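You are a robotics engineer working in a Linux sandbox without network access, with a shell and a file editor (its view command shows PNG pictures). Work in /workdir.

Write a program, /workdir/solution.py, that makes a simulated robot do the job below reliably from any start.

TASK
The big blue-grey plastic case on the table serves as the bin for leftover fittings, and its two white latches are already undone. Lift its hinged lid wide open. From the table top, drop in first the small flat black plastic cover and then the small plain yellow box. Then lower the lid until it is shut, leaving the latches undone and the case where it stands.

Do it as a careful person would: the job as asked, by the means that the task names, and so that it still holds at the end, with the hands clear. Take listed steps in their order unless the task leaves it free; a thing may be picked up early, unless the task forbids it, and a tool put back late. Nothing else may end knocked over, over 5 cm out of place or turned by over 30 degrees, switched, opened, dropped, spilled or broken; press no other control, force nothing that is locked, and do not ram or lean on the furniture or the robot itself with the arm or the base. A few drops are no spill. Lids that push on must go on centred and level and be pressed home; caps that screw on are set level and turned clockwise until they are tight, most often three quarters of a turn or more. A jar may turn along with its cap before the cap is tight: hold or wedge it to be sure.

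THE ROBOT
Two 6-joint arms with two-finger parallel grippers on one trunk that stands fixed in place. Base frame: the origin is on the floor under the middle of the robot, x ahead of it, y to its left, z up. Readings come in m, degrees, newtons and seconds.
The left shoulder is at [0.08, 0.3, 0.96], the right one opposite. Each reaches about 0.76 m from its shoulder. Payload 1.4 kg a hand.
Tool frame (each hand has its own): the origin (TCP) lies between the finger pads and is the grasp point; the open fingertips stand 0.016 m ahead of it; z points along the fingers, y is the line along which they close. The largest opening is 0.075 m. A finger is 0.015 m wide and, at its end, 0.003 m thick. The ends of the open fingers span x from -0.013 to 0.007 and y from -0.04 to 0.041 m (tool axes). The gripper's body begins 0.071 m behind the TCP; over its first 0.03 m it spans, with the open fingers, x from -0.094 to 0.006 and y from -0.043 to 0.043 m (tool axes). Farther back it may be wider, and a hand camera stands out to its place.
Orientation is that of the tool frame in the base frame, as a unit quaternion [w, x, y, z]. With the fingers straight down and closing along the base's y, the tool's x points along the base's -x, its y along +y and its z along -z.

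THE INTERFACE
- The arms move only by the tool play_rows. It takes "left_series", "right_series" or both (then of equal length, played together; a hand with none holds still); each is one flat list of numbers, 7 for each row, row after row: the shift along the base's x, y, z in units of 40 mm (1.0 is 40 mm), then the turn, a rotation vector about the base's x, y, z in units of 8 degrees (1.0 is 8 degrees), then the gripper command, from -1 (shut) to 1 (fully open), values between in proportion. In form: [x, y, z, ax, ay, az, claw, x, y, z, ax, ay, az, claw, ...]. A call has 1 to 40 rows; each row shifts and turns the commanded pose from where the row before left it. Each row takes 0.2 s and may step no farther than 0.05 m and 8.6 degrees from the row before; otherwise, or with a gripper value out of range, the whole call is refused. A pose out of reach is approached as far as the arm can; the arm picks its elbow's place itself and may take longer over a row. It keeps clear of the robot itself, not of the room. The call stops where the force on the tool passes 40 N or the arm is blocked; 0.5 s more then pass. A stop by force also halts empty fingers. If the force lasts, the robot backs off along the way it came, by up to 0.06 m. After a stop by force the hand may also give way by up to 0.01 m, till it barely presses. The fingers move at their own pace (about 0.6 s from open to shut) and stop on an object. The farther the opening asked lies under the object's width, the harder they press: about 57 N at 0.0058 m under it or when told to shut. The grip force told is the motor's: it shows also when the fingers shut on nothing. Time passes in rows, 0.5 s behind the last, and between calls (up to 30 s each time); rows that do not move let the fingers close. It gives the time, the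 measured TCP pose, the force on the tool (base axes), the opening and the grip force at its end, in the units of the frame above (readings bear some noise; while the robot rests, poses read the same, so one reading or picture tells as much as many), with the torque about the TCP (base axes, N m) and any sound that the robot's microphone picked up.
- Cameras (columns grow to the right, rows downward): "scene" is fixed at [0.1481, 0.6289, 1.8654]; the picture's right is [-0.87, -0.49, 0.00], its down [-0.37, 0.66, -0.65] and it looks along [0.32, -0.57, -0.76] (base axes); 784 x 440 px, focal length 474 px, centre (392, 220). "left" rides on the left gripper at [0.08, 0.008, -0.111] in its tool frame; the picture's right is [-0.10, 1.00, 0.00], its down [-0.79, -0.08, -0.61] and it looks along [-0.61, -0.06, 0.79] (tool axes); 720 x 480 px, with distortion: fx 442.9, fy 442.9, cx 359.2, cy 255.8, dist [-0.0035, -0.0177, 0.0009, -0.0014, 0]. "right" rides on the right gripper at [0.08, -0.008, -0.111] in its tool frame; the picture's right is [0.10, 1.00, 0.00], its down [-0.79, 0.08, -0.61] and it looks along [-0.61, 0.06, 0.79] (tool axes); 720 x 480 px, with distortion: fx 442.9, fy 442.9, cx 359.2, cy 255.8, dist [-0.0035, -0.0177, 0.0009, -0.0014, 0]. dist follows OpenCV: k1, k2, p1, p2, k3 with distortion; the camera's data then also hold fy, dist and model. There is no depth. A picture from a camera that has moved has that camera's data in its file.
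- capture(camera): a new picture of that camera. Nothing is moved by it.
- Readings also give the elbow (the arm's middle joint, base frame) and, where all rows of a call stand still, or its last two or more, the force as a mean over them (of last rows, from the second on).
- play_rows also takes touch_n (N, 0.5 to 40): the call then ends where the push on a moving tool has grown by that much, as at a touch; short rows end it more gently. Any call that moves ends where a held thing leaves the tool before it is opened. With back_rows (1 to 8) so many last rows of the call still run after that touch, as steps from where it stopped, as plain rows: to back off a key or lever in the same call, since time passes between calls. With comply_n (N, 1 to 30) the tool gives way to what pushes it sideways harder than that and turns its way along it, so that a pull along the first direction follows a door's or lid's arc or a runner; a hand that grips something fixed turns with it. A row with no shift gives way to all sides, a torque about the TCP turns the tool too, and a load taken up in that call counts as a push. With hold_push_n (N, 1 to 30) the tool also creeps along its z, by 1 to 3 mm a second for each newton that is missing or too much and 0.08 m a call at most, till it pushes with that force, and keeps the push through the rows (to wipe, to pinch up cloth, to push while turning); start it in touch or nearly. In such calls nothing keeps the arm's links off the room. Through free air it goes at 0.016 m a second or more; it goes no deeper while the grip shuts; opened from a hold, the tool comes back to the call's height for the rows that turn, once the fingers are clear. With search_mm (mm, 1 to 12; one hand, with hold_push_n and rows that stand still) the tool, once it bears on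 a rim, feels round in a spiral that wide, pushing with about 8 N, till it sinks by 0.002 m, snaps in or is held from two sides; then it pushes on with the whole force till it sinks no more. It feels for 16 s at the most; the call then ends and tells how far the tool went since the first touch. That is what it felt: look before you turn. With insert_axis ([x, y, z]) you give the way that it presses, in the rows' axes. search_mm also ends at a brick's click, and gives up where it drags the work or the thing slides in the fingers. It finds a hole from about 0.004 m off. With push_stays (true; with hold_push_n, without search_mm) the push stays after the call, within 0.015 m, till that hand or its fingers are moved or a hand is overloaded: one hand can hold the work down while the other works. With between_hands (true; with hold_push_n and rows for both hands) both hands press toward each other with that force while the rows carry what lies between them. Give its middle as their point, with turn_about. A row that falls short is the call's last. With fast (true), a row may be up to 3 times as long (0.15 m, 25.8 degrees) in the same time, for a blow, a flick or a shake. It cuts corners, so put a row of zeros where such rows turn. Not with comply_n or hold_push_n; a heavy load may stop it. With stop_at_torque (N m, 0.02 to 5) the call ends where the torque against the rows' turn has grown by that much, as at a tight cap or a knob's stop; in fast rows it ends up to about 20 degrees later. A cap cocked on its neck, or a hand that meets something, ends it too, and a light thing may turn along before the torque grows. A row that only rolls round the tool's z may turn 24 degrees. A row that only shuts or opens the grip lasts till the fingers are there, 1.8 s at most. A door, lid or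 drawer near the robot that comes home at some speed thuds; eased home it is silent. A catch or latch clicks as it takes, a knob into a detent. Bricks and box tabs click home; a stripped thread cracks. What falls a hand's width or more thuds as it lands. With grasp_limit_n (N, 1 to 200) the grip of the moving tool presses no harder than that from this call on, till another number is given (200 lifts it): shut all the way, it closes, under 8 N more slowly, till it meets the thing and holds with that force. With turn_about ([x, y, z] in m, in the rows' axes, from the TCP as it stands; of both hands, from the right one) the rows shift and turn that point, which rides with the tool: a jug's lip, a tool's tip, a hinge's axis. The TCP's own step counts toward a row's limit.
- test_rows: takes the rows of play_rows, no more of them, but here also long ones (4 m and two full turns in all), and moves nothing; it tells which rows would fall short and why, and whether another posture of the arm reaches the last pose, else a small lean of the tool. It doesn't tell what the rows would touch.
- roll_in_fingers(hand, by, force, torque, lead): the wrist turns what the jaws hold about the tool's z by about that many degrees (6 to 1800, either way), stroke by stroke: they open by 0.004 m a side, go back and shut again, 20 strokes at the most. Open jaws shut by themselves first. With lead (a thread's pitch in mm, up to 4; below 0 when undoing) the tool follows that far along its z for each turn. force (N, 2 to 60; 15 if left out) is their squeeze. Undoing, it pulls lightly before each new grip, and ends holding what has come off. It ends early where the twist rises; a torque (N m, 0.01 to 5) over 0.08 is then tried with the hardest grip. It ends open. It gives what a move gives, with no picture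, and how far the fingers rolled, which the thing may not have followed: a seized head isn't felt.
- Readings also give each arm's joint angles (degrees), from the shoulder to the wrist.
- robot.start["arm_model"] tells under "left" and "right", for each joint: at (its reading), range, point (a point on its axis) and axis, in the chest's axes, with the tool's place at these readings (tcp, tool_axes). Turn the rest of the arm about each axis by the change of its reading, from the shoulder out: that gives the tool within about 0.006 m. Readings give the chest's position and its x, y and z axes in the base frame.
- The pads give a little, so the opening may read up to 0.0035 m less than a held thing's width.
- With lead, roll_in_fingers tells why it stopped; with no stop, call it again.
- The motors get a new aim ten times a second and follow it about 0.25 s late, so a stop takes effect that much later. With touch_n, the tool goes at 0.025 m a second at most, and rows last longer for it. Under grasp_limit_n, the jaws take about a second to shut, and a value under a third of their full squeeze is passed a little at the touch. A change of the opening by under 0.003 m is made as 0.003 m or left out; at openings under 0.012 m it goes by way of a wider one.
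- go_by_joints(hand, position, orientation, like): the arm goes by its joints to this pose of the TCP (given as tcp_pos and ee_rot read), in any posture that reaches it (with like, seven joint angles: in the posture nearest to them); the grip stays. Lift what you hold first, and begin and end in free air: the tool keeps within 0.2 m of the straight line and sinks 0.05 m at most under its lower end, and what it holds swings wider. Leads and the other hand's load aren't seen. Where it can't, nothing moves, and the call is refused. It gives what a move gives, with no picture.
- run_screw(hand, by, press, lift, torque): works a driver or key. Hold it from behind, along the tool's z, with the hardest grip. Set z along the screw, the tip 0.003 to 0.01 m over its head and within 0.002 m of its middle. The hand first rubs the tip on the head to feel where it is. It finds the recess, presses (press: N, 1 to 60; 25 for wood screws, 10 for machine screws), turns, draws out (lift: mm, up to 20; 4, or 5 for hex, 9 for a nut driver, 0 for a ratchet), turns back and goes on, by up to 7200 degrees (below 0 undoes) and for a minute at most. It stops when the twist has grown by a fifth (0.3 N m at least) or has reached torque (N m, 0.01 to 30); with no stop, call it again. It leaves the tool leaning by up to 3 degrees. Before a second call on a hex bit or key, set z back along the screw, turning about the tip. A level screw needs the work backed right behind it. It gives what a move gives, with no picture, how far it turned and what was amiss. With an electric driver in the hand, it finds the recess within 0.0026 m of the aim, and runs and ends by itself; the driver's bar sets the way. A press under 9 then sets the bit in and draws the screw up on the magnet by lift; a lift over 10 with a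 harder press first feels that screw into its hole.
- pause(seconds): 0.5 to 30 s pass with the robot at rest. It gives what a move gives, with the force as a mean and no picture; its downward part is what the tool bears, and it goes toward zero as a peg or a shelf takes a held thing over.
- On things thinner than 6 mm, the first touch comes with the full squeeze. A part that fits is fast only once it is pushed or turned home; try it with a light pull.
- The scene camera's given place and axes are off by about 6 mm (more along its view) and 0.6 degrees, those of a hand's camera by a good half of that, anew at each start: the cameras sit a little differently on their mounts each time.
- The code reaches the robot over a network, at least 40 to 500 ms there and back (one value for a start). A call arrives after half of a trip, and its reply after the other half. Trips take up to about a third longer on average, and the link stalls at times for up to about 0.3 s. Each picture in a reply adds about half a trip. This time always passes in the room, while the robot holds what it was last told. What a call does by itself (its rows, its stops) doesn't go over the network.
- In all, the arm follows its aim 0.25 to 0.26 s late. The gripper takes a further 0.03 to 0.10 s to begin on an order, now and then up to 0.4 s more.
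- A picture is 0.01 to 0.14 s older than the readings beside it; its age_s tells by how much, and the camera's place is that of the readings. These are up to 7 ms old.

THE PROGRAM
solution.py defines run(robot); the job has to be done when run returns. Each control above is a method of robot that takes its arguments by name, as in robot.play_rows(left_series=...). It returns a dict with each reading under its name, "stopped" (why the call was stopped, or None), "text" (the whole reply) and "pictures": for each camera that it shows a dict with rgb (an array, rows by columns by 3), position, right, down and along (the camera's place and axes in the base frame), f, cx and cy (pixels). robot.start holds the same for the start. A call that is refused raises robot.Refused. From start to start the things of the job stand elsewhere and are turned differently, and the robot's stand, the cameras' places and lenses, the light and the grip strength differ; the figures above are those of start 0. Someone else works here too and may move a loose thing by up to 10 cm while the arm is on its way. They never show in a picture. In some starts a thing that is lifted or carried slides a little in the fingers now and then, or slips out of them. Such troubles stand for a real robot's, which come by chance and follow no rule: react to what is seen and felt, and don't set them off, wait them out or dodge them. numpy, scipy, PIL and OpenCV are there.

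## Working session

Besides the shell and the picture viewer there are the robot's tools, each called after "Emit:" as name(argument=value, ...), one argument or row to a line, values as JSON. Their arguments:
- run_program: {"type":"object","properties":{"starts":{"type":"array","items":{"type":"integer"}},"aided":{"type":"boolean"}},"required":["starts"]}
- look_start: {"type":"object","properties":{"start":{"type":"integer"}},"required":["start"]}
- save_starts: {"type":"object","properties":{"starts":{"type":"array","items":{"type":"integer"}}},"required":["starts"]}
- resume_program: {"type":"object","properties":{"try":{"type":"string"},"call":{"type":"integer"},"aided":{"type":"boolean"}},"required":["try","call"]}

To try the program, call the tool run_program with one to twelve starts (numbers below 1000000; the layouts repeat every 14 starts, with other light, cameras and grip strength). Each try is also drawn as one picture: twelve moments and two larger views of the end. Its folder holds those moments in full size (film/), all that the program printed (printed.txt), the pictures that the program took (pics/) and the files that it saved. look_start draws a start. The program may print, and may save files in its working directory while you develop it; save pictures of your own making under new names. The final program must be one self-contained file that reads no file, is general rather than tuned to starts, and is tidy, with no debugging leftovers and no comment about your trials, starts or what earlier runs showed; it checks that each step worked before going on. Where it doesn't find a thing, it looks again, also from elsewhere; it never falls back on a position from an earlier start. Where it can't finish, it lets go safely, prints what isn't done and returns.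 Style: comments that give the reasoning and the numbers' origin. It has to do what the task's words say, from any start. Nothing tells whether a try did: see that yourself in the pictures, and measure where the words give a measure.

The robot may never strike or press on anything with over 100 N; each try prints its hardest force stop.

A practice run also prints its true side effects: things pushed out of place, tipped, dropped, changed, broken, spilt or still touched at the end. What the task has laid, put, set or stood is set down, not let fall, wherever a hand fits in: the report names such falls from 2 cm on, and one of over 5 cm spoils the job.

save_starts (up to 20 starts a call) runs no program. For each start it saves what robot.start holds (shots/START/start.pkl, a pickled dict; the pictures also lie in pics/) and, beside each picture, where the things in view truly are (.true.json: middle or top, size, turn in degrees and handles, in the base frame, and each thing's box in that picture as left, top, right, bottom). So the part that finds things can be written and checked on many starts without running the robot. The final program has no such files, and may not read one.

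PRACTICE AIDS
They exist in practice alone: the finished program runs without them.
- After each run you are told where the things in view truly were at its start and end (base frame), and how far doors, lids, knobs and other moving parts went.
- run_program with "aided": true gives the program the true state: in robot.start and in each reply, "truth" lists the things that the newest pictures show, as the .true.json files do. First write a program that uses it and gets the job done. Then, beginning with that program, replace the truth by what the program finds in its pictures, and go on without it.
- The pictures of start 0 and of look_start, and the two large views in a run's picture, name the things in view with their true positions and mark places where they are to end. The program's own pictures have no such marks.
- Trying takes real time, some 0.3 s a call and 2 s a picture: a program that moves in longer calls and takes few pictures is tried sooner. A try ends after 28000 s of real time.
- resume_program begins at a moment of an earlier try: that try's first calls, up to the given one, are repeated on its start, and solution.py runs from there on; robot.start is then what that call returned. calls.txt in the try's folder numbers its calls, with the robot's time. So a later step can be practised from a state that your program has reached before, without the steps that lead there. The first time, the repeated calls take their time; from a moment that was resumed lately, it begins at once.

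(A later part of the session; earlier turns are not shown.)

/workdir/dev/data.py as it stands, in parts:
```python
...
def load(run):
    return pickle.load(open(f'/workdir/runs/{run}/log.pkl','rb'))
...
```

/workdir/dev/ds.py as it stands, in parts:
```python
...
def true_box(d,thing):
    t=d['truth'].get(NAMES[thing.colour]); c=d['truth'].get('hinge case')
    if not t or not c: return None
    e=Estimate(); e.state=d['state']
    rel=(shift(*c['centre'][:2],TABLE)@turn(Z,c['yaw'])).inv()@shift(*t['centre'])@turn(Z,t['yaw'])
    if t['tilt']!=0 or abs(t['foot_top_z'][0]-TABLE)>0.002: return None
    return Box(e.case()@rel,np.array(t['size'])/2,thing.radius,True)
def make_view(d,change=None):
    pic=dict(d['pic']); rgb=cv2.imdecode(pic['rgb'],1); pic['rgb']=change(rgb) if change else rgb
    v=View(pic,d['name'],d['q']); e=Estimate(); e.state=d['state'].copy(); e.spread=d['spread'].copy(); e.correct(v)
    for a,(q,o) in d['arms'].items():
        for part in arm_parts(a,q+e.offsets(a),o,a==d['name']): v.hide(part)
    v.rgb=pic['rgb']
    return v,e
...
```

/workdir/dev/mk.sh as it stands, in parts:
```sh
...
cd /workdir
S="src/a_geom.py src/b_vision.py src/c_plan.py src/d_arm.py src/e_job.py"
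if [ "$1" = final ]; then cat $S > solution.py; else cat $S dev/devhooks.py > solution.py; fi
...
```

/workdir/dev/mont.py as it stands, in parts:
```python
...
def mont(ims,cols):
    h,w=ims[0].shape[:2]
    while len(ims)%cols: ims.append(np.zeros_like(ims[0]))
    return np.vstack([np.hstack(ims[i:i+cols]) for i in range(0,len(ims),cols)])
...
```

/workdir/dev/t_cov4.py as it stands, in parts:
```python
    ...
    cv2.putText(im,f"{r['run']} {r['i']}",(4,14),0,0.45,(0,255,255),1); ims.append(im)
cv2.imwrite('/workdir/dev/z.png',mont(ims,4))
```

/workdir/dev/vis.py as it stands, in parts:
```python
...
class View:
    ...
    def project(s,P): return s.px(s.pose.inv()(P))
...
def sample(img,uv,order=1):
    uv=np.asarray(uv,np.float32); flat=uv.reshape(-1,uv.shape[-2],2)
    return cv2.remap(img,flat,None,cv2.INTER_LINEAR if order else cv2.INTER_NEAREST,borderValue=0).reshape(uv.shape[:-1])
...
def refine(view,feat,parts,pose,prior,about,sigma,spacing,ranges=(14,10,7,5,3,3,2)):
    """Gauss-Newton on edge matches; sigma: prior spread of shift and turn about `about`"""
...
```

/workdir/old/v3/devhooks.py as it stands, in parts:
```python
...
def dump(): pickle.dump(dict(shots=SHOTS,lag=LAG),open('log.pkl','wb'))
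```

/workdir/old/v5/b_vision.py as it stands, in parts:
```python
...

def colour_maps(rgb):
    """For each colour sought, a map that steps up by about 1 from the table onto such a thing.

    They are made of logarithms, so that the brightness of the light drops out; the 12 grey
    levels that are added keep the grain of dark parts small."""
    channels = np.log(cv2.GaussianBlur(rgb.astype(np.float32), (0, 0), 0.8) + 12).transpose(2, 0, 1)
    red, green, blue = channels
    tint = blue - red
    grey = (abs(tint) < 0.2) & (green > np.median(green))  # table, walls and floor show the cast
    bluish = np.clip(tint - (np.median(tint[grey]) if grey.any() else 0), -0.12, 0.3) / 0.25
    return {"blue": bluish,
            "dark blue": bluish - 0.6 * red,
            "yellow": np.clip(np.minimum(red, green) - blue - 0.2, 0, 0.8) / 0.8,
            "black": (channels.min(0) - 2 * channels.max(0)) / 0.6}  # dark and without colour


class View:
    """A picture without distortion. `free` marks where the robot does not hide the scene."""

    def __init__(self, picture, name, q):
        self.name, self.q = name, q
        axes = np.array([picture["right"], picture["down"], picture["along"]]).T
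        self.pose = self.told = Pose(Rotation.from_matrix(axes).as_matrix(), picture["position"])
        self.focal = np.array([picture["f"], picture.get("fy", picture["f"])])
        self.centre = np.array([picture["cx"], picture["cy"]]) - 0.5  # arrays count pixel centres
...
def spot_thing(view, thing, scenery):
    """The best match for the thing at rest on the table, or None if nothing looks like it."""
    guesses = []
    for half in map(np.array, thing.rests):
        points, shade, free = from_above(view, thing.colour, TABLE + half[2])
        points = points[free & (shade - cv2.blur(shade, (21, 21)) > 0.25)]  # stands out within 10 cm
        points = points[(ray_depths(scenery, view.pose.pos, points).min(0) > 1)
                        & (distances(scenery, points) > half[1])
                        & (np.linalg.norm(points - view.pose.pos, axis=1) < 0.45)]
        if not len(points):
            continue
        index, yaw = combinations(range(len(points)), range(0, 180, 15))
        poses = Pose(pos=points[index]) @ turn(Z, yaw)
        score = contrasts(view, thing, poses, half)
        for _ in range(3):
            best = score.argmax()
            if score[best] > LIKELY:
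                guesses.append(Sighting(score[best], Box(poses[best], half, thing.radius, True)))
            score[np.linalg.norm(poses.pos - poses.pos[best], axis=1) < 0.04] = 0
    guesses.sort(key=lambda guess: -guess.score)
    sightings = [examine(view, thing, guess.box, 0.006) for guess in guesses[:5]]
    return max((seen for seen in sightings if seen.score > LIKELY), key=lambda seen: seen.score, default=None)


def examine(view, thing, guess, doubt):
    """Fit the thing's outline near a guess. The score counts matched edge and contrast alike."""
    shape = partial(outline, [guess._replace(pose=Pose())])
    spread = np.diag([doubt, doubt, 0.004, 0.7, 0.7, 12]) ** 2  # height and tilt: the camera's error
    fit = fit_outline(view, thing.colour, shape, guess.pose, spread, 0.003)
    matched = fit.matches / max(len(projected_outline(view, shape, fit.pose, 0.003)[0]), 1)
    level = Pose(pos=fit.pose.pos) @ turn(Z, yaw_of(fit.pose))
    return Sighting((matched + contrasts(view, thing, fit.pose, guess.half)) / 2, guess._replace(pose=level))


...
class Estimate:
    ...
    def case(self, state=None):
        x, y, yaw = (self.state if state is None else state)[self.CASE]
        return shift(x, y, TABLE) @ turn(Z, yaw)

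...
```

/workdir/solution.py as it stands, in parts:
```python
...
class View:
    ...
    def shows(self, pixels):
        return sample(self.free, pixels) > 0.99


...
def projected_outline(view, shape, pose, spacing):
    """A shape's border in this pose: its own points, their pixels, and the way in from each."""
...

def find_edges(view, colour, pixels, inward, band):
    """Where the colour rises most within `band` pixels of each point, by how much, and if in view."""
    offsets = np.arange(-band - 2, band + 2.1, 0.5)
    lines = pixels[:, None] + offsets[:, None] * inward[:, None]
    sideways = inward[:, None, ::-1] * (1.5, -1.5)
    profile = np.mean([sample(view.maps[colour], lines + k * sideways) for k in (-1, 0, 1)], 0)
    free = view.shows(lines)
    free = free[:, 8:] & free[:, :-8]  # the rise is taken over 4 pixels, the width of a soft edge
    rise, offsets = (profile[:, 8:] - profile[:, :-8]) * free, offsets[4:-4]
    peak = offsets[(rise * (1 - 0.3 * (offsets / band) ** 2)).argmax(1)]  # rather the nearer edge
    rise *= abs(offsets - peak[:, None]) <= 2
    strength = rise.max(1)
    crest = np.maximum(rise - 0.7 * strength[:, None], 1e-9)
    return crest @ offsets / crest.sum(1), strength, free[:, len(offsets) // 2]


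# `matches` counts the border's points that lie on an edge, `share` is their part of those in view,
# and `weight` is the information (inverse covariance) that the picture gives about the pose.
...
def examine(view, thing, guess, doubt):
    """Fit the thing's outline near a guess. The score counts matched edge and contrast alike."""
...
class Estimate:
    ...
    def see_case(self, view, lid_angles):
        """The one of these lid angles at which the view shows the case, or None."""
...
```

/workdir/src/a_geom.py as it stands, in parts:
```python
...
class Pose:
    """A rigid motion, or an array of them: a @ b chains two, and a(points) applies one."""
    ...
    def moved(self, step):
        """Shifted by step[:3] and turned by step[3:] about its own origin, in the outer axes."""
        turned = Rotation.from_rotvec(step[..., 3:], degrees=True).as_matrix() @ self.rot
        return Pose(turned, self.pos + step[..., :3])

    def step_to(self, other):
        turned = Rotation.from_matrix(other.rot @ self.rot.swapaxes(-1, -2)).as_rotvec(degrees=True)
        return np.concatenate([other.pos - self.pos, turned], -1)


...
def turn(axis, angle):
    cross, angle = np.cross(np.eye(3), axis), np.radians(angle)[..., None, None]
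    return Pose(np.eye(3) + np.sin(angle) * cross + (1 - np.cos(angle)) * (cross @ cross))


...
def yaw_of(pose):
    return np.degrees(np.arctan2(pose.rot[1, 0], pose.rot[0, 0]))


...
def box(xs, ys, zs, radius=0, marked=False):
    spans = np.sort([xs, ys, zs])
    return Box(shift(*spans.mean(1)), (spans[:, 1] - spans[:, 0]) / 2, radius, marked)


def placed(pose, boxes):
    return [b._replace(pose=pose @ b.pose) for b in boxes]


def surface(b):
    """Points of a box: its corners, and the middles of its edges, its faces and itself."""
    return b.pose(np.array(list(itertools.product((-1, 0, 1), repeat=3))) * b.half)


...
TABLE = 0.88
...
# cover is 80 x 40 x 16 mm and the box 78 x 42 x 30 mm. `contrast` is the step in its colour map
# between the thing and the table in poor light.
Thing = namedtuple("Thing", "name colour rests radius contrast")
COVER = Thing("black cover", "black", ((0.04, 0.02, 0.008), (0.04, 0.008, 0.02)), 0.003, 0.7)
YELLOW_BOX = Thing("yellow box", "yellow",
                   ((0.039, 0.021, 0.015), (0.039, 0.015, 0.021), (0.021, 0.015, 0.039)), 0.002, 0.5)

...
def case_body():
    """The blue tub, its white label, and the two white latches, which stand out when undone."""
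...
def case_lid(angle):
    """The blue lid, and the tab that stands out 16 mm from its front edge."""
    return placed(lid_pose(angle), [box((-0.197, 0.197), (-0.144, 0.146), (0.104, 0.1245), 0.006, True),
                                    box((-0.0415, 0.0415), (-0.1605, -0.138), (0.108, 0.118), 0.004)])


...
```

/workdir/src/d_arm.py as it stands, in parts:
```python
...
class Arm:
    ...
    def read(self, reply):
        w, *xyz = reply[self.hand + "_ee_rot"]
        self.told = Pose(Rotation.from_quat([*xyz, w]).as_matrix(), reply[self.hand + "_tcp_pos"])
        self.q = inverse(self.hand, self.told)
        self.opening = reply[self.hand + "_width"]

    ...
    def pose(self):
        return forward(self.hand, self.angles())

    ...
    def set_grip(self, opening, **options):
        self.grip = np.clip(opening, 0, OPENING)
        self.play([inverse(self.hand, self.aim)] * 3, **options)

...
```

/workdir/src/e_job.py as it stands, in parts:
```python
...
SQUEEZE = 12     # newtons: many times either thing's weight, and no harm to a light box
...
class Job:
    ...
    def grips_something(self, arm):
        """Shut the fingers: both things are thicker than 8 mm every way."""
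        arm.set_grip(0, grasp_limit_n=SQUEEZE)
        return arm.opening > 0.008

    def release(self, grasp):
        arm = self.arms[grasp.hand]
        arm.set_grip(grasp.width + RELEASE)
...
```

```bash
cd /workdir; cat > dev/t_yel5.py <<'EOF'
exec(open('/workdir/dev/ds.py').read())
D=pickle.load(open('/workdir/dev/ds.pkl','rb'))
def pale(rgb):
    f=rgb.astype(np.float32); m=f.max(2,keepdims=True); f=f+0.3*(m-f); return np.clip(f*1.08,0,255).astype(np.uint8)
def dim(rgb): return (rgb*0.6).astype(np.uint8)
def lin_of(rgb):
    im=cv2.GaussianBlur(rgb.astype(np.float32),(0,0),0.8)+12; L=np.log(im); R,G,B=L.transpose(2,0,1)
    grey=(abs(B-R)<0.35)&(G>np.median(G)); W=im/np.exp(np.median((L-G[...,None])[grey],0))
    return np.minimum(W[...,0],W[...,1])-W[...,2]
V={'old':(None,0.5),'10/60':(lambda l:np.clip((l-10)/60,0,1),0.4),'10/40':(lambda l:np.clip((l-10)/40,0,1),0.5),'5/80':(lambda l:np.clip((l-5)/80,0,1),0.3)}
res={}
for r in D:
    vis=r['vis']['yellow']
    if not vis or vis[0]<0.95 or vis[1]>0.42: continue
    for cn,ch in (('as is',None),('pale',pale),('dim',dim)):
        if ch and not(r['run'].endswith('116') or r['n']%3==0): continue
        v,e=make_view(r['d'],ch); b=true_box(r['d'],YELLOW_BOX); l=lin_of(v.rgb); old=v.maps['yellow']
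        for k,(f,c) in V.items():
            v.maps['yellow']=f(l) if f else old; seen=examine(v,YELLOW_BOX._replace(contrast=c),b,0.008)
            res.setdefault((cn,k),[]).append([seen.score,*(seen.box.pose.pos-b.pose.pos)*1e3,(yaw_of(seen.box.pose)-yaw_of(b.pose)+90)%180-90])
for k,x in res.items():
    x=np.array(x); print(k,len(x),'score low',np.sort(x[:,0])[:5],'mean err',x[:,1:].mean(0),'sd',x[:,1:].std(0))
EOF
time python3 dev/t_yel5.py
```

```text
('as is', 'old') 146 score low [0.64 0.66 0.68 0.71 0.75] mean err [-1.45 -1.19  1.19 -0.17] sd [2.36 2.5  1.82 0.8 ]
('as is', '10/60') 146 score low [0.75 0.81 0.84 0.86 0.86] mean err [-1.62 -1.39  1.69 -0.02] sd [2.31 2.5  1.87 0.57]
('as is', '10/40') 146 score low [0.75 0.8  0.84 0.86 0.87] mean err [-2.03 -2.01  3.54 -0.03] sd [2.36 2.73 1.92 0.64]
('as is', '5/80') 146 score low [0.75 0.81 0.84 0.85 0.87] mean err [-1.48 -1.08  0.9  -0.01] sd [2.32 2.46 1.81 0.59]
('pale', 'old') 58 score low [0.25 0.41 0.42 0.58 0.6 ] mean err [-1.12  0.19 -1.68 -0.1 ] sd [2.2  2.9  1.77 1.  ]
('pale', '10/60') 58 score low [0.79 0.9  0.9  0.92 0.94] mean err [-1.39 -0.45 -0.35 -0.05] sd [2.25 2.76 1.66 0.65]
('pale', '10/40') 58 score low [0.81 0.87 0.87 0.93 0.93] mean err [-1.6  -1.2   1.42 -0.03] sd [2.23 2.66 1.76 0.68]
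('pale', '5/80') 58 score low [0.79 0.9  0.9  0.91 0.94] mean err [-1.45 -0.51 -0.25  0.01] sd [2.25 2.74 1.74 0.61]
('dim', 'old') 58 score low [0.6  0.65 0.67 0.69 0.74] mean err [-1.32 -0.92  0.37 -0.24] sd [2.23 2.63 2.01 0.92]
('dim', '10/60') 58 score low [0.78 0.82 0.84 0.89 0.9 ] mean err [-1.28 -0.1  -1.25  0.01] sd [2.27 2.93 1.67 0.65]
('dim', '10/40') 58 score low [0.83 0.86 0.88 0.9  0.91] mean err [-1.37 -0.55 -0.12 -0.08] sd [2.26 2.74 1.69 0.74]
('dim', '5/80') 58 score low [0.79 0.85 0.88 0.88 0.89] mean err [-1.45 -0.46 -0.37  0.03] sd [2.24 2.75 1.76 0.53]
real	2m5.976s
user	2m6.171s
sys	0m0.339s
```

```bash
cd /workdir; cat > dev/t_blk.py <<'EOF'
exec(open('/workdir/dev/ds.py').read())
sys.path.insert(0,'/workdir/dev'); from mont import mont
D=pickle.load(open('/workdir/dev/ds.pkl','rb'))
rows=[]
for r in D:
    vis=r['vis']['black']
    if not vis or vis[0]<0.9 or vis[1]>0.42: continue
    v,e=make_view(r['d']); b=true_box(r['d'],COVER); seen=examine(v,COVER,b,0.008)
    hull=cv2.convexHull(v.project(surface(seen.box)).astype(np.int32)); m=np.zeros(v.free.shape,np.uint8); cv2.fillConvexPoly(m,hull,1)
    ins=cv2.erode(m,np.ones((13,13)))>0; ring=(cv2.dilate(m,np.ones((31,31)))>0)&~(cv2.dilate(m,np.ones((9,9)))>0)&(v.free>0)
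    im=cv2.GaussianBlur(v.rgb.astype(np.float32),(0,0),0.8)+12; L=np.log(im); R,G,B=L.transpose(2,0,1)
    grey=(B-R<0.2)&(G>np.median(G)); cast=np.median((L-G[...,None])[grey],0); R=R-cast[0]; B=B-cast[2]
    dark=ring&(G<np.percentile(G[ring],12)); lit=ring&(G>np.percentile(G[ring],70)); g0=np.median(G[lit])
    f=lambda k:[np.median(G[k])-g0,np.median((B-G)[k]),np.median((R-G)[k])]
    err=(seen.box.pose.pos-b.pose.pos)*1e3
    x0,y0,w,h=cv2.boundingRect(hull); cx,cy=x0+w//2,y0+h//2; s=max(w,h)//2+25
    pic=v.rgb[...,::-1].copy(); _,px,_=projected_outline(v,partial(outline,[seen.box]),Pose(),0.004)
    for uv in px: cv2.circle(pic,tuple(int(round(k)) for k in uv),1,(255,0,255),-1)
    crop=cv2.resize(cv2.getRectSubPix(pic,(2*s,2*s),(float(cx),float(cy))),(240,240)); cv2.putText(crop,f"{r['run'][1:]} {r['n']} z{err[2]:+.0f}",(2,12),0,0.42,(0,0,255),1)
    rows.append((err[2],r['run'],r['n'],round(vis[1],2),np.array(f(ins)),np.array(f(dark)),np.array(f(lit)),crop))
for k,n in ((4,'cover'),(5,'shadow'),(6,'table')):
    x=np.array([r[k] for r in rows]); print(n,'G-g0, B-G, R-G pct 5/50/95',*np.percentile(x,[5,50,95],axis=0).T)
rows.sort(key=lambda r:-r[0]); z=np.array([r[0] for r in rows]); print(len(z),z.mean(),z.std(),z[:14].round(),z[-6:].round())
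cv2.imwrite('/workdir/dev/z.png',mont([r[-1] for r in rows[:14]+rows[-4:]],6))
EOF
time python3 dev/t_blk.py
```

```text
cover G-g0, B-G, R-G pct 5/50/95 [-1.12 -0.92 -0.81] [0.   0.03 0.06] [-0.02 -0.01  0.01]
shadow G-g0, B-G, R-G pct 5/50/95 [-1.18 -0.63 -0.25] [-0.08 -0.05 -0.01] [-0.    0.01  0.04]
table G-g0, B-G, R-G pct 5/50/95 [0. 0. 0.] [-0.05 -0.02  0.01] [-0.    0.    0.01]
148 0.026209473566970086 3.1574872198025137 [14. 11.  9.  7.  7.  6.  6.  5.  5.  5.  5.  4.  4.  4.] [-4. -4. -5. -6. -7. -8.]
real	0m20.995s
user	0m21.064s
sys	0m0.308s
```

View /workdir/dev/z.png

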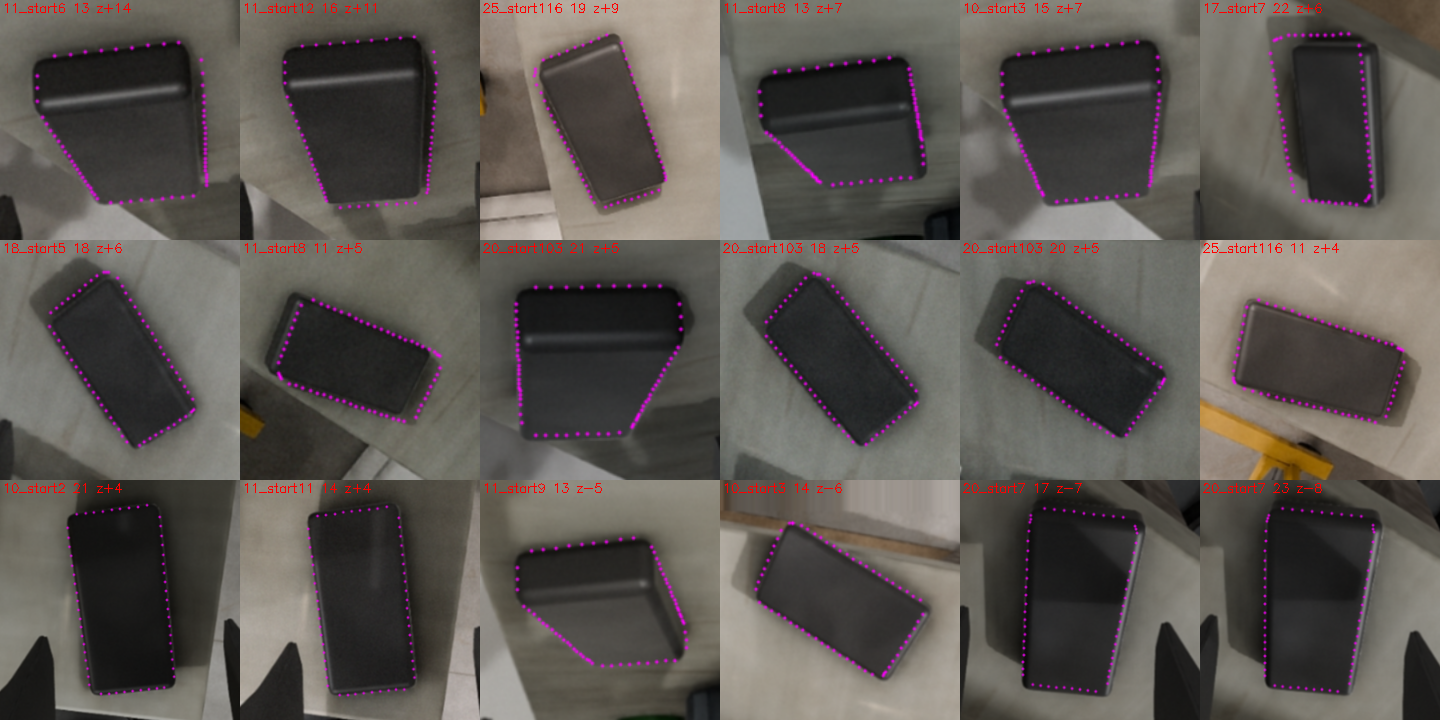

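```bash
cd /workdir; cat > dev/t_blk2.py <<'EOF'
exec(open('/workdir/dev/ds.py').read())
D=pickle.load(open('/workdir/dev/ds.pkl','rb'))
PEN=0
def fit_outline(view, colour, shape, expected, spread, spacing, tries=5):
    points, _, inward = projected_outline(view, shape, expected, 2 * spacing)
    guesses = [expected]
    if len(points):
        steps = np.random.default_rng(0).multivariate_normal(np.zeros(6), 1.5 * spread, 4000)
        pixels = view.project(expected.moved(steps)(points))
        soft = cv2.GaussianBlur(view.maps[colour], (0, 0), 3)
        inside, outside = pixels + 7 * inward, pixels - 7 * inward
        rise = np.minimum(sample(soft, inside) - sample(soft, outside), 1)
        score = (rise * view.shows(inside) * view.shows(outside)).sum(1)
        for _ in range(tries):
            best = score.argmax()
            guesses.append(expected.moved(steps[best]))
            score[np.linalg.norm(pixels - pixels[best], axis=2).mean(1) < 8] = -np.inf
    fits = [refine(view, colour, shape, guess, expected, spread, spacing) for guess in guesses]
    def worth(fit):
        s=expected.step_to(fit.pose); return fit.matches-PEN*s@np.linalg.solve(spread,s)
    best = max(fits, key=worth)
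    return refine(view, colour, shape, best.pose, expected, spread, spacing)
def bal(rgb,sig=0.8):
    L=np.log(cv2.GaussianBlur(rgb.astype(np.float32),(0,0),0.8)+12); R,G,B=L.transpose(2,0,1)
    grey=(B-R<0.2)&(G>np.median(G)); return L-np.median((L-G[...,None])[grey],0)
def chroma(L,w,off=0.03,sig=1.2,cap=9):
    C=cv2.GaussianBlur(L,(0,0),sig)-np.array([0,0,off],np.float32); return np.maximum((-L.max(2)-w*(C.max(2)-C.min(2)))/0.6,-cap-3)
def tint(L,w,sig=1.2):
    C=cv2.GaussianBlur(L,(0,0),sig); t=C[...,2]-(C[...,0]+C[...,1])/2
    return (L.min(2)-2*L.max(2))/0.6+w*np.clip(t,-0.07,0.04)
V={'old':(None,0),'old pen1':(None,1),'chroma3 pen1':(lambda L:chroma(L,3),1),'tint5 pen1':(lambda L:tint(L,5),1),'tint9 pen1':(lambda L:tint(L,9),1),'tint5':(lambda L:tint(L,5),0)}
res={}; rng=np.random.default_rng(1); ids=[]
for r in D:
    vis=r['vis']['black']
    if not vis or vis[0]<0.9 or vis[1]>0.42: continue
    v,e=make_view(r['d']); b=true_box(r['d'],COVER); L=bal(v.rgb); old=v.maps['black']
    g=b._replace(pose=b.pose.moved(rng.normal(size=6)*[0.005,0.005,0.002,0,0,3])); ids.append((r['run'],r['n'],vis[1]))
    for k,(f,PEN) in V.items():
        v.maps['black']=f(L).astype(np.float32) if f else old; seen=examine(v,COVER,g,0.01)
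        res.setdefault(k,[]).append([seen.score,*(seen.box.pose.pos-b.pose.pos)*1e3,(yaw_of(seen.box.pose)-yaw_of(b.pose)+90)%180-90])
near=np.array([i[2]<0.225 for i in ids])
for k,x in res.items():
    x=np.array(x); print(f'{k:13}','low',np.sort(x[:,0])[:3],'mean',x[:,1:].mean(0),'sd',x[:,1:].std(0),'z',np.sort(x[:,3])[[0,1,2,-4,-3,-2,-1]].round(),'near z',np.sort(x[near,3])[[0,1,2,-4,-3,-2,-1]].round())
pickle.dump((ids,res),open('/workdir/dev/blk2.pkl','wb'))
EOF
time python3 dev/t_blk2.py
```

```text
old           low [0.63 0.64 0.71] mean [ 0.02 -1.49 -0.24 -0.06] sd [3.2  2.81 3.69 1.03] z [-10.  -8.  -8.  10.  10.  12.  14.] near z [-10.  -8.  -5.   7.   7.  12.  14.]
old pen1      low [0.63 0.64 0.7 ] mean [ 0.02 -1.48 -0.24 -0.05] sd [3.21 2.82 3.68 1.04] z [-10.  -8.  -8.  10.  10.  12.  14.] near z [-10.  -8.  -5.   7.   7.  12.  14.]
chroma3 pen1  low [0.61 0.61 0.64] mean [-0.1  -1.52 -0.4   0.09] sd [3.25 2.91 3.59 0.74] z [-10.  -9.  -8.   8.  10.  10.  12.] near z [-10.  -7.  -5.   7.   7.  10.  12.]
tint5 pen1    low [0.64 0.7  0.72] mean [-0.25 -1.51 -0.43  0.08] sd [3.13 2.78 3.58 0.78] z [-10.  -8.  -8.   7.   9.  12.  14.] near z [-10.  -7.  -6.   7.   7.  12.  14.]
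tint9 pen1    low [0.74 0.79 0.79] mean [-0.55 -1.68 -0.75  0.09] sd [2.86 2.72 3.31 0.71] z [-10.  -8.  -8.   8.   8.   8.  10.] near z [-10.  -8.  -6.   6.   8.   8.  10.]
tint5         low [0.64 0.72 0.73] mean [-0.28 -1.56 -0.43  0.07] sd [3.06 2.74 3.59 0.77] z [-10.  -8.  -8.   7.   9.  12.  14.] near z [-10.  -7.  -6.   7.   7.  12.  14.]
real	1m47.100s
user	1m46.921s
sys	0m0.552s
```

```bash
cd /workdir; python3 - <<'EOF'
s=open('dev/t_blk2.py').read()
s=s.replace("def bal(",'''def find_edges(view, colour, pixels, inward, band):
    offsets = np.arange(-band - 2, band + 2.1, 0.5)
    lines = pixels[:, None] + offsets[:, None] * inward[:, None]
    sideways = inward[:, None, ::-1] * (1.5, -1.5)
    profile = np.mean([sample(view.maps[colour], lines + k * sideways) for k in (-1, 0, 1)], 0)
    inner=np.mean([sample(view.maps[colour], pixels+k*inward) for k in (8,11,14)],0)
    if TOP>0: profile=np.maximum(profile,np.median(inner)-TOP)
    if TOP<0: profile=np.clip(profile,np.median(inner)+TOP,np.median(inner)+0.2)
    free = view.shows(lines)
    free = free[:, 8:] & free[:, :-8]  # the rise is taken over 4 pixels, the width of a soft edge
    rise, offsets = (profile[:, 8:] - profile[:, :-8]) * free, offsets[4:-4]
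    peak = offsets[(rise * (1 - 0.3 * (offsets / band) ** 2)).argmax(1)]  # rather the nearer edge
    rise *= abs(offsets - peak[:, None]) <= 2
    strength = rise.max(1)
    crest = np.maximum(rise - 0.7 * strength[:, None], 1e-9)
    return crest @ offsets / crest.sum(1), strength, free[:, len(offsets) // 2]
def bal(''')
import re
s=re.sub(r"V=\{.*\}\n","V={'tint14':(lambda L:tint(L,14),0),'tint20':(lambda L:tint(L,20),0),'old top.8':(None,.8),'tint9 top1':(lambda L:tint(L,9),1),'tint9 top1.4':(lambda L:tint(L,9),1.4),'tint9 clip1.2':(lambda L:tint(L,9),-1.2)}\n",s)
s=s.replace("for k,(f,PEN) in","for k,(f,TOP) in").replace('blk2.pkl','blk3.pkl')
open('dev/t_blk3.py','w').write(s)
EOF
time python3 dev/t_blk3.py
```

```text
tint14        low [0.71 0.76 0.78] mean [-0.61 -1.63 -0.83  0.04] sd [2.67 2.76 3.32 0.77] z [-10.  -8.  -7.   7.   8.   8.  11.] near z [-10.  -7.  -7.   7.   8.   8.  11.]
tint20        low [0.69 0.8  0.8 ] mean [-0.66 -1.81 -0.67  0.02] sd [2.53 2.61 3.3  0.76] z [-8. -7. -7.  7.  8.  8. 11.] near z [-7. -5. -2.  7.  8.  8. 11.]
old top.8     low [0.64 0.71 0.72] mean [ 0.54 -1.56 -1.42  0.18] sd [3.11 2.92 3.81 0.8 ] z [-12. -11. -10.   7.   7.  10.  14.] near z [-12. -11. -10.   7.   7.  10.  14.]
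tint9 top1    low [0.66 0.74 0.76] mean [ 0.53 -1.66 -2.18  0.18] sd [2.64 2.88 3.52 0.81] z [-11. -11.  -9.   6.   7.   7.  10.] near z [-11. -11.  -9.   6.   7.   7.  10.]
tint9 top1.4  low [0.69 0.75 0.78] mean [-0.18 -1.67 -1.26  0.11] sd [2.88 2.85 3.32 0.69] z [-10. -10.  -8.   7.   8.   8.  10.] near z [-10.  -8.  -6.   6.   8.   8.  10.]
tint9 clip1.2 low [0.68 0.75 0.75] mean [-0.1  -1.78 -1.15  0.04] sd [2.75 2.58 3.3  0.74] z [-9. -7. -7.  7.  8.  8. 14.] near z [-6. -6. -5.  7.  8.  8. 14.]
real	1m54.205s
user	1m54.111s
sys	0m0.476s
```

```bash
cd /workdir; python3 - <<'EOF'
def sub(f,a,b):
    s=open(f).read(); assert s.count(a)==1,(f,a,s.count(a)); open(f,'w').write(s.replace(a,b))
s=open('src/b_vision.py').read()
old=s[s.index('def colour_maps'):s.index('class View')]
sub('src/b_vision.py',old,'''def colour_maps(rgb):
    """For each colour sought, a map that steps up by about 1 from the table onto such a thing.

    Blue and black are logarithms, so that the brightness of the light drops out; the 12 grey
    levels that are added keep the grain of dark parts small. Yellow pales in bright light, so its
    lack of blue is steadier in grey levels: 30 to 140 of them, against the table's 15 at most.
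    Black plastic is some 8 % bluer than a shadow on the table, which can be just as dark."""
    levels = cv2.GaussianBlur(rgb.astype(np.float32), (0, 0), 0.8) + 12
    red, green, blue = levels.transpose(2, 0, 1)
    grey = (blue < 1.2 * red) & (green > np.median(green))  # table, walls and floor show the cast
    if grey.any():
        levels = levels / np.median(levels[grey] / green[grey, None], 0)
    red, green, blue = levels.transpose(2, 0, 1)
    bluish = np.clip(np.log(blue / red), -0.12, 0.3) / 0.25
    coolness = np.clip(cv2.GaussianBlur(np.log(blue**2 / red / green) / 2, (0, 0), 1.2), -0.07, 0.04)
    dark_grey = np.log(levels.min(2) / levels.max(2) ** 2) / 0.6
    return {"blue": bluish,
            "dark blue": bluish - 0.6 * np.log(red),
            "yellow": np.clip((np.minimum(red, green) - blue - 8) / 70, 0, 1),
            "black": dark_grey + 9 * coolness}


''')
sub('src/b_vision.py','''        points = points[free & (shade - cv2.blur(shade, (21, 21)) > 0.25)]  # stands out within 10 cm
''','''        stands_out = shade - cv2.blur(shade, (21, 21)) > thing.contrast / 2  # from the 10 cm round it
        points = points[free & stands_out]
''')
sub('src/b_vision.py','''    """Fit the thing's outline near a guess. The score counts matched edge and contrast alike."""
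''','''    """Fit the thing's outline near a guess. The score counts matched edge and contrast alike.

    A shadow or a highlight at its border makes it seem nearer or farther. The camera's height is
    good to 4 mm, so any more than that is taken back along the line of sight."""
''')
sub('src/b_vision.py','''    level = Pose(pos=fit.pose.pos) @ turn(Z, yaw_of(fit.pose))
''','''    sight, afloat = fit.pose.pos - view.pose.pos, fit.pose.pos[2] - guess.half[2] - TABLE
    place = fit.pose.pos + sight / sight[2] * (np.clip(afloat, -0.004, 0.004) - afloat)
    level = Pose(pos=place) @ turn(Z, yaw_of(fit.pose))
''')
sub('src/a_geom.py','0.002, 0.5)','0.002, 0.3)')
sub('src/a_geom.py','''between the thing and the table in poor light.''','''between the thing and the table where the light suits it least.''')
sub('src/e_job.py','''        arm.set_grip(0, grasp_limit_n=SQUEEZE)
        return''','''        try:
            arm.set_grip(0, grasp_limit_n=SQUEEZE)
        except Stopped:  # by a thing that slips out just then
            arm.set_grip(0)
        return''')
EOF
cat > dev/t_reg.py <<'EOF'
exec(open('/workdir/dev/ds.py').read())
import time
D=pickle.load(open('/workdir/dev/ds.pkl','rb'))
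def pale(rgb):
    f=rgb.astype(np.float32); m=f.max(2,keepdims=True); f=f+0.25*(m-f); return np.clip(f*1.08,0,255).astype(np.uint8)
out=[]
for r in D:
    v,e=make_view(r['d']); scen=placed(e.case(),case_body()+case_lid(r['d']['lid']))
    for th in (COVER,YELLOW_BOX):
        t=time.time(); seen=spot_thing(v,th,scen); t=time.time()-t; b=true_box(r['d'],th); vis=r['vis'][th.colour]
        err=None if not(seen and b) else np.r_[(seen.box.pose.pos-b.pose.pos)*1e3,(yaw_of(seen.box.pose)-yaw_of(b.pose)+90)%180-90]
        out.append(dict(run=r['run'],n=r['n'],c=th.colour,vis=vis,score=seen and float(seen.score),err=err,t=t,half=seen and seen.box.half,pos=seen and seen.box.pose.pos,th=b and b.half))
pickle.dump(out,open(sys.argv[1],'wb'))
EOF
cat > dev/t_reg_show.py <<'EOF'
import pickle,sys,numpy as np
np.set_printoptions(precision=1,suppress=True,linewidth=170)
for f in sys.argv[1:]:
    O=pickle.load(open(f,'rb'))
    for c in ('black','yellow'):
        o=[x for x in O if x['c']==c]; full=[x for x in o if x['vis'] and x['vis'][0]>0.95 and x['vis'][1]<0.42]
        good=lambda x:x['err'] is not None and np.hypot(*x['err'][:2])<20
        hit=[x for x in full if good(x)]; E=np.array([x['err'] for x in hit])
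        fp=[x for x in o if x['score'] and not good(x)]
        print(f,c,'full',len(full),'hit',len(hit),'sure',sum(x['score']>0.7 for x in hit),'wrong rest',sum(not np.allclose(x['half'],x['th']) for x in hit),'sd',E.std(0),'max',abs(E).max(0),'partial hits',sum(good(x) for x in o)-len(hit),'fp',len(fp),'fp sure',sum(x['score']>0.7 for x in fp),'t %.2f max %.1f'%(np.mean([x['t'] for x in o]),max(x['t'] for x in o)))
        print('   miss',[(x['run'][1:],x['n']) for x in full if not good(x)],'\n   fp sure',[(x['run'][1:],x['n'],round(x['score'],2)) for x in fp if x['score']>0.7])
EOF
export OMP_NUM_THREADS=1 OPENBLAS_NUM_THREADS=1; (SRC=/workdir/old/v5 python3 dev/t_reg.py dev/reg_old.pkl &  python3 dev/t_reg.py dev/reg_new.pkl; wait); python3 dev/t_reg_show.py dev/reg_old.pkl dev/reg_new.pkl
```

```text
dev/reg_old.pkl black full 143 hit 142 sure 141 wrong rest 1 sd [3.3 2.9 3.4 0.8] max [12.3  9.2 13.9  2.9] partial hits 33 fp 107 fp sure 41 t 0.52 max 0.8
   miss [('11_start9', 13)] 
   fp sure [('10_start0', 12, 0.74), ('10_start0', 28, 0.79), ('10_start1', 22, 0.73), ('10_start1', 24, 0.82), ('10_start19', 12, 0.82), ('10_start19', 13, 0.78), ('10_start19', 28, 0.74), ('10_start2', 28, 0.77), ('10_start3', 12, 0.81), ('10_start3', 22, 0.78), ('10_start4', 18, 0.71), ('10_start4', 22, 0.79), ('11_start11', 24, 0.79), ('11_start12', 20, 0.78), ('11_start13', 16, 0.83), ('11_start13', 18, 0.8), ('11_start19', 24, 0.8), ('11_start6', 10, 0.74), ('11_start6', 15, 0.81), ('11_start6', 17, 0.79), ('11_start7', 21, 0.78), ('11_start8', 15, 0.8), ('11_start8', 17, 0.79), ('11_start9', 15, 0.72), ('11_start9', 17, 0.77), ('17_start2', 25, 0.78), ('17_start7', 37, 0.79), ('18_start10', 20, 0.77), ('18_start2', 23, 0.8), ('18_start2', 26, 0.79), ('18_start5', 22, 0.79), ('18_start5',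 24, 0.8), ('18_start5', 29, 0.77), ('20_start103', 23, 0.88), ('20_start103', 25, 0.8), ('20_start105', 16, 0.81), ('20_start105', 26, 0.78), ('20_start19', 21, 0.77), ('20_start7', 30, 0.82), ('25_start116', 17, 0.75), ('25_start116', 24, 0.75)]
dev/reg_old.pkl yellow full 146 hit 142 sure 139 wrong rest 0 sd [ 2.6  2.8  1.9 12.1] max [10.1  8.5  6.1 89.4] partial hits 19 fp 4 fp sure 1 t 0.23 max 0.8
   miss [('11_start13', 9), ('25_start116', 9), ('25_start116', 19), ('25_start116', 21)] 
   fp sure [('25_start116', 9, 0.75)]
dev/reg_new.pkl black full 143 hit 143 sure 143 wrong rest 1 sd [3.8 2.8 2.5 0.7] max [17.8 14.  12.6  2.1] partial hits 38 fp 101 fp sure 39 t 0.46 max 0.8
   miss [] 
   fp sure [('10_start0', 28, 0.75), ('10_start1', 24, 0.73), ('10_start19', 12, 0.82), ('10_start19', 13, 0.79), ('10_start19', 28, 0.73), ('10_start2', 28, 0.75), ('10_start3', 12, 0.81), ('10_start3', 22, 0.76), ('10_start4', 22, 0.77), ('11_start11', 24, 0.77), ('11_start12', 17, 0.7), ('11_start12', 20, 0.78), ('11_start13', 16, 0.73), ('11_start13', 18, 0.79), ('11_start19', 24, 0.77), ('11_start6', 15, 0.81), ('11_start6', 17, 0.71), ('11_start7', 21, 0.7), ('11_start8', 15, 0.8), ('11_start8', 17, 0.78), ('11_start9', 15, 0.79), ('11_start9', 17, 0.74), ('17_start2', 25, 0.72), ('17_start7', 37, 0.81), ('18_start10', 20, 0.75), ('18_start2', 23, 0.77), ('18_start2', 26, 0.78), ('18_start5', 22, 0.79), ('18_start5', 24, 0.76), ('18_start5', 29, 0.76), ('20_start103', 23, 0.85), ('20_start103', 25, 0.72), ('20_start105', 16, 0.83), ('20_start105', 26, 0.72), ('20_start19', 19, 0.74), ('20_start19', 21, 0.76), ('20_start7', 30, 0.77), ('25_start116', 17, 0.71), ('25_start116', 24, 0.72)]
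dev/reg_new.pkl yellow full 146 hit 144 sure 142 wrong rest 0 sd [2.3 2.5 1.7 7.6] max [ 9.5  7.5  4.  65.1] partial hits 18 fp 3 fp sure 1 t 0.23 max 0.8
   miss [('11_start11', 19), ('25_start116', 9)] 
   fp sure [('25_start116', 9, 0.71)]
```

```bash
cd /workdir; cat > dev/t_reg_pic.py <<'EOF'
exec(open('/workdir/dev/ds.py').read())
sys.path.insert(0,'/workdir/dev'); from mont import mont
D={(r['run'],r['n']):r for r in pickle.load(open('/workdir/dev/ds.pkl','rb'))}
O=pickle.load(open('dev/reg_new.pkl','rb')); ims=[]
for x in O:
    if not(x['vis'] and x['vis'][0]>0.95 and x['vis'][1]<0.42): continue
    if x['err'] is not None and np.hypot(*x['err'][:2])<11 and abs(x['err'][3])<5 and np.allclose(x['half'],x['th']): continue
    r=D[x['run'],x['n']]; v,e=make_view(r['d']); th=COVER if x['c']=='black' else YELLOW_BOX
    ok=e.see_case(v,[r['d']['lid']])
    seen=spot_thing(v,th,placed(e.case(),case_body()+case_lid(r['d']['lid']))); pic=v.rgb[...,::-1].copy()
    d=dict(r['d'],state=e.state); b=true_box(d,th)
    print(x['run'],x['n'],x['c'],x['score'],x['err'],x['half'],'| after case',ok,seen and (round(seen.score,2),(seen.box.pose.pos-b.pose.pos)*1e3,seen.box.half))
    for bb,col in ((seen and seen.box,(255,0,255)),(b,(0,255,0))):
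        if bb:
            for uv in projected_outline(v,partial(outline,[bb]),Pose(),0.004)[1]: cv2.circle(pic,tuple(int(round(k)) for k in uv),1,col,-1)
    cv2.putText(pic,f"{x['run']} {x['n']}",(2,22),0,0.8,(0,0,255),2); ims.append(cv2.resize(pic,None,fx=.66,fy=.66,interpolation=cv2.INTER_AREA))
cv2.imwrite('/workdir/dev/z.png',mont(ims,4))
EOF
python3 dev/t_reg_pic.py
```

```text
010_start3 15 black 0.9736060380521891 [12.59  2.47  4.    0.81] [0.04 0.02 0.01] | after case 94 (np.float64(0.98), array([-1.04, -1.59,  1.62]), array([0.04, 0.02, 0.01]))
011_start11 19 yellow 0.5619862910294302 [ 14.43  18.35 -25.08  46.18] [0.04 0.02 0.01] | after case 96 (np.float64(0.58), array([-5.07, -3.46, -1.77]), array([0.02, 0.01, 0.04]))
011_start13 9 yellow 0.6991305633798797 [ -2.14   2.23  -0.98 -63.78] [0.02 0.01 0.04] | after case 96 (np.float64(0.7), array([-1.34,  2.22, -1.44]), array([0.02, 0.01, 0.04]))
011_start6 13 black 0.9197183716462491 [ 13.63 -14.04   4.     0.5 ] [0.04 0.02 0.01] | after case None (np.float64(0.92), array([ 13.63, -14.04,   4.  ]), array([0.04, 0.02, 0.01]))
011_start8 13 black 0.9808301151298219 [17.82  2.51  4.    0.81] [0.04 0.02 0.01] | after case 96 (np.float64(0.95), array([-1.96, -4.95,  1.31]), array([0.04, 0.02, 0.01]))
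011_start9 10 black 0.8159192468373544 [-15.58   7.53  12.63   1.13] [0.04 0.01 0.02] | after case None (np.float64(0.82), array([-15.58,   7.53,  12.63]), array([0.04, 0.01, 0.02]))
017_start7 11 black 0.9807692307692308 [ 8.96 -7.31 -1.17  1.48] [0.04 0.02 0.01] | after case None (np.float64(0.98), array([ 8.96, -7.31, -1.17]), array([0.04, 0.02, 0.01]))
018_start5 11 yellow 0.6501525357508073 [ -7.05   2.12  -0.46 -65.07] [0.02 0.01 0.04] | after case 94 (np.float64(0.81), array([-3.53,  1.1 ,  0.95]), array([0.02, 0.01, 0.04]))
025_start116 9 yellow 0.7112968330613116 [ -3.58  23.15 -23.48  88.19] [0.04 0.02 0.01] | after case 94 (np.float64(0.89), array([-2.7 , -1.15,  1.54]), array([0.02, 0.01, 0.04]))
```

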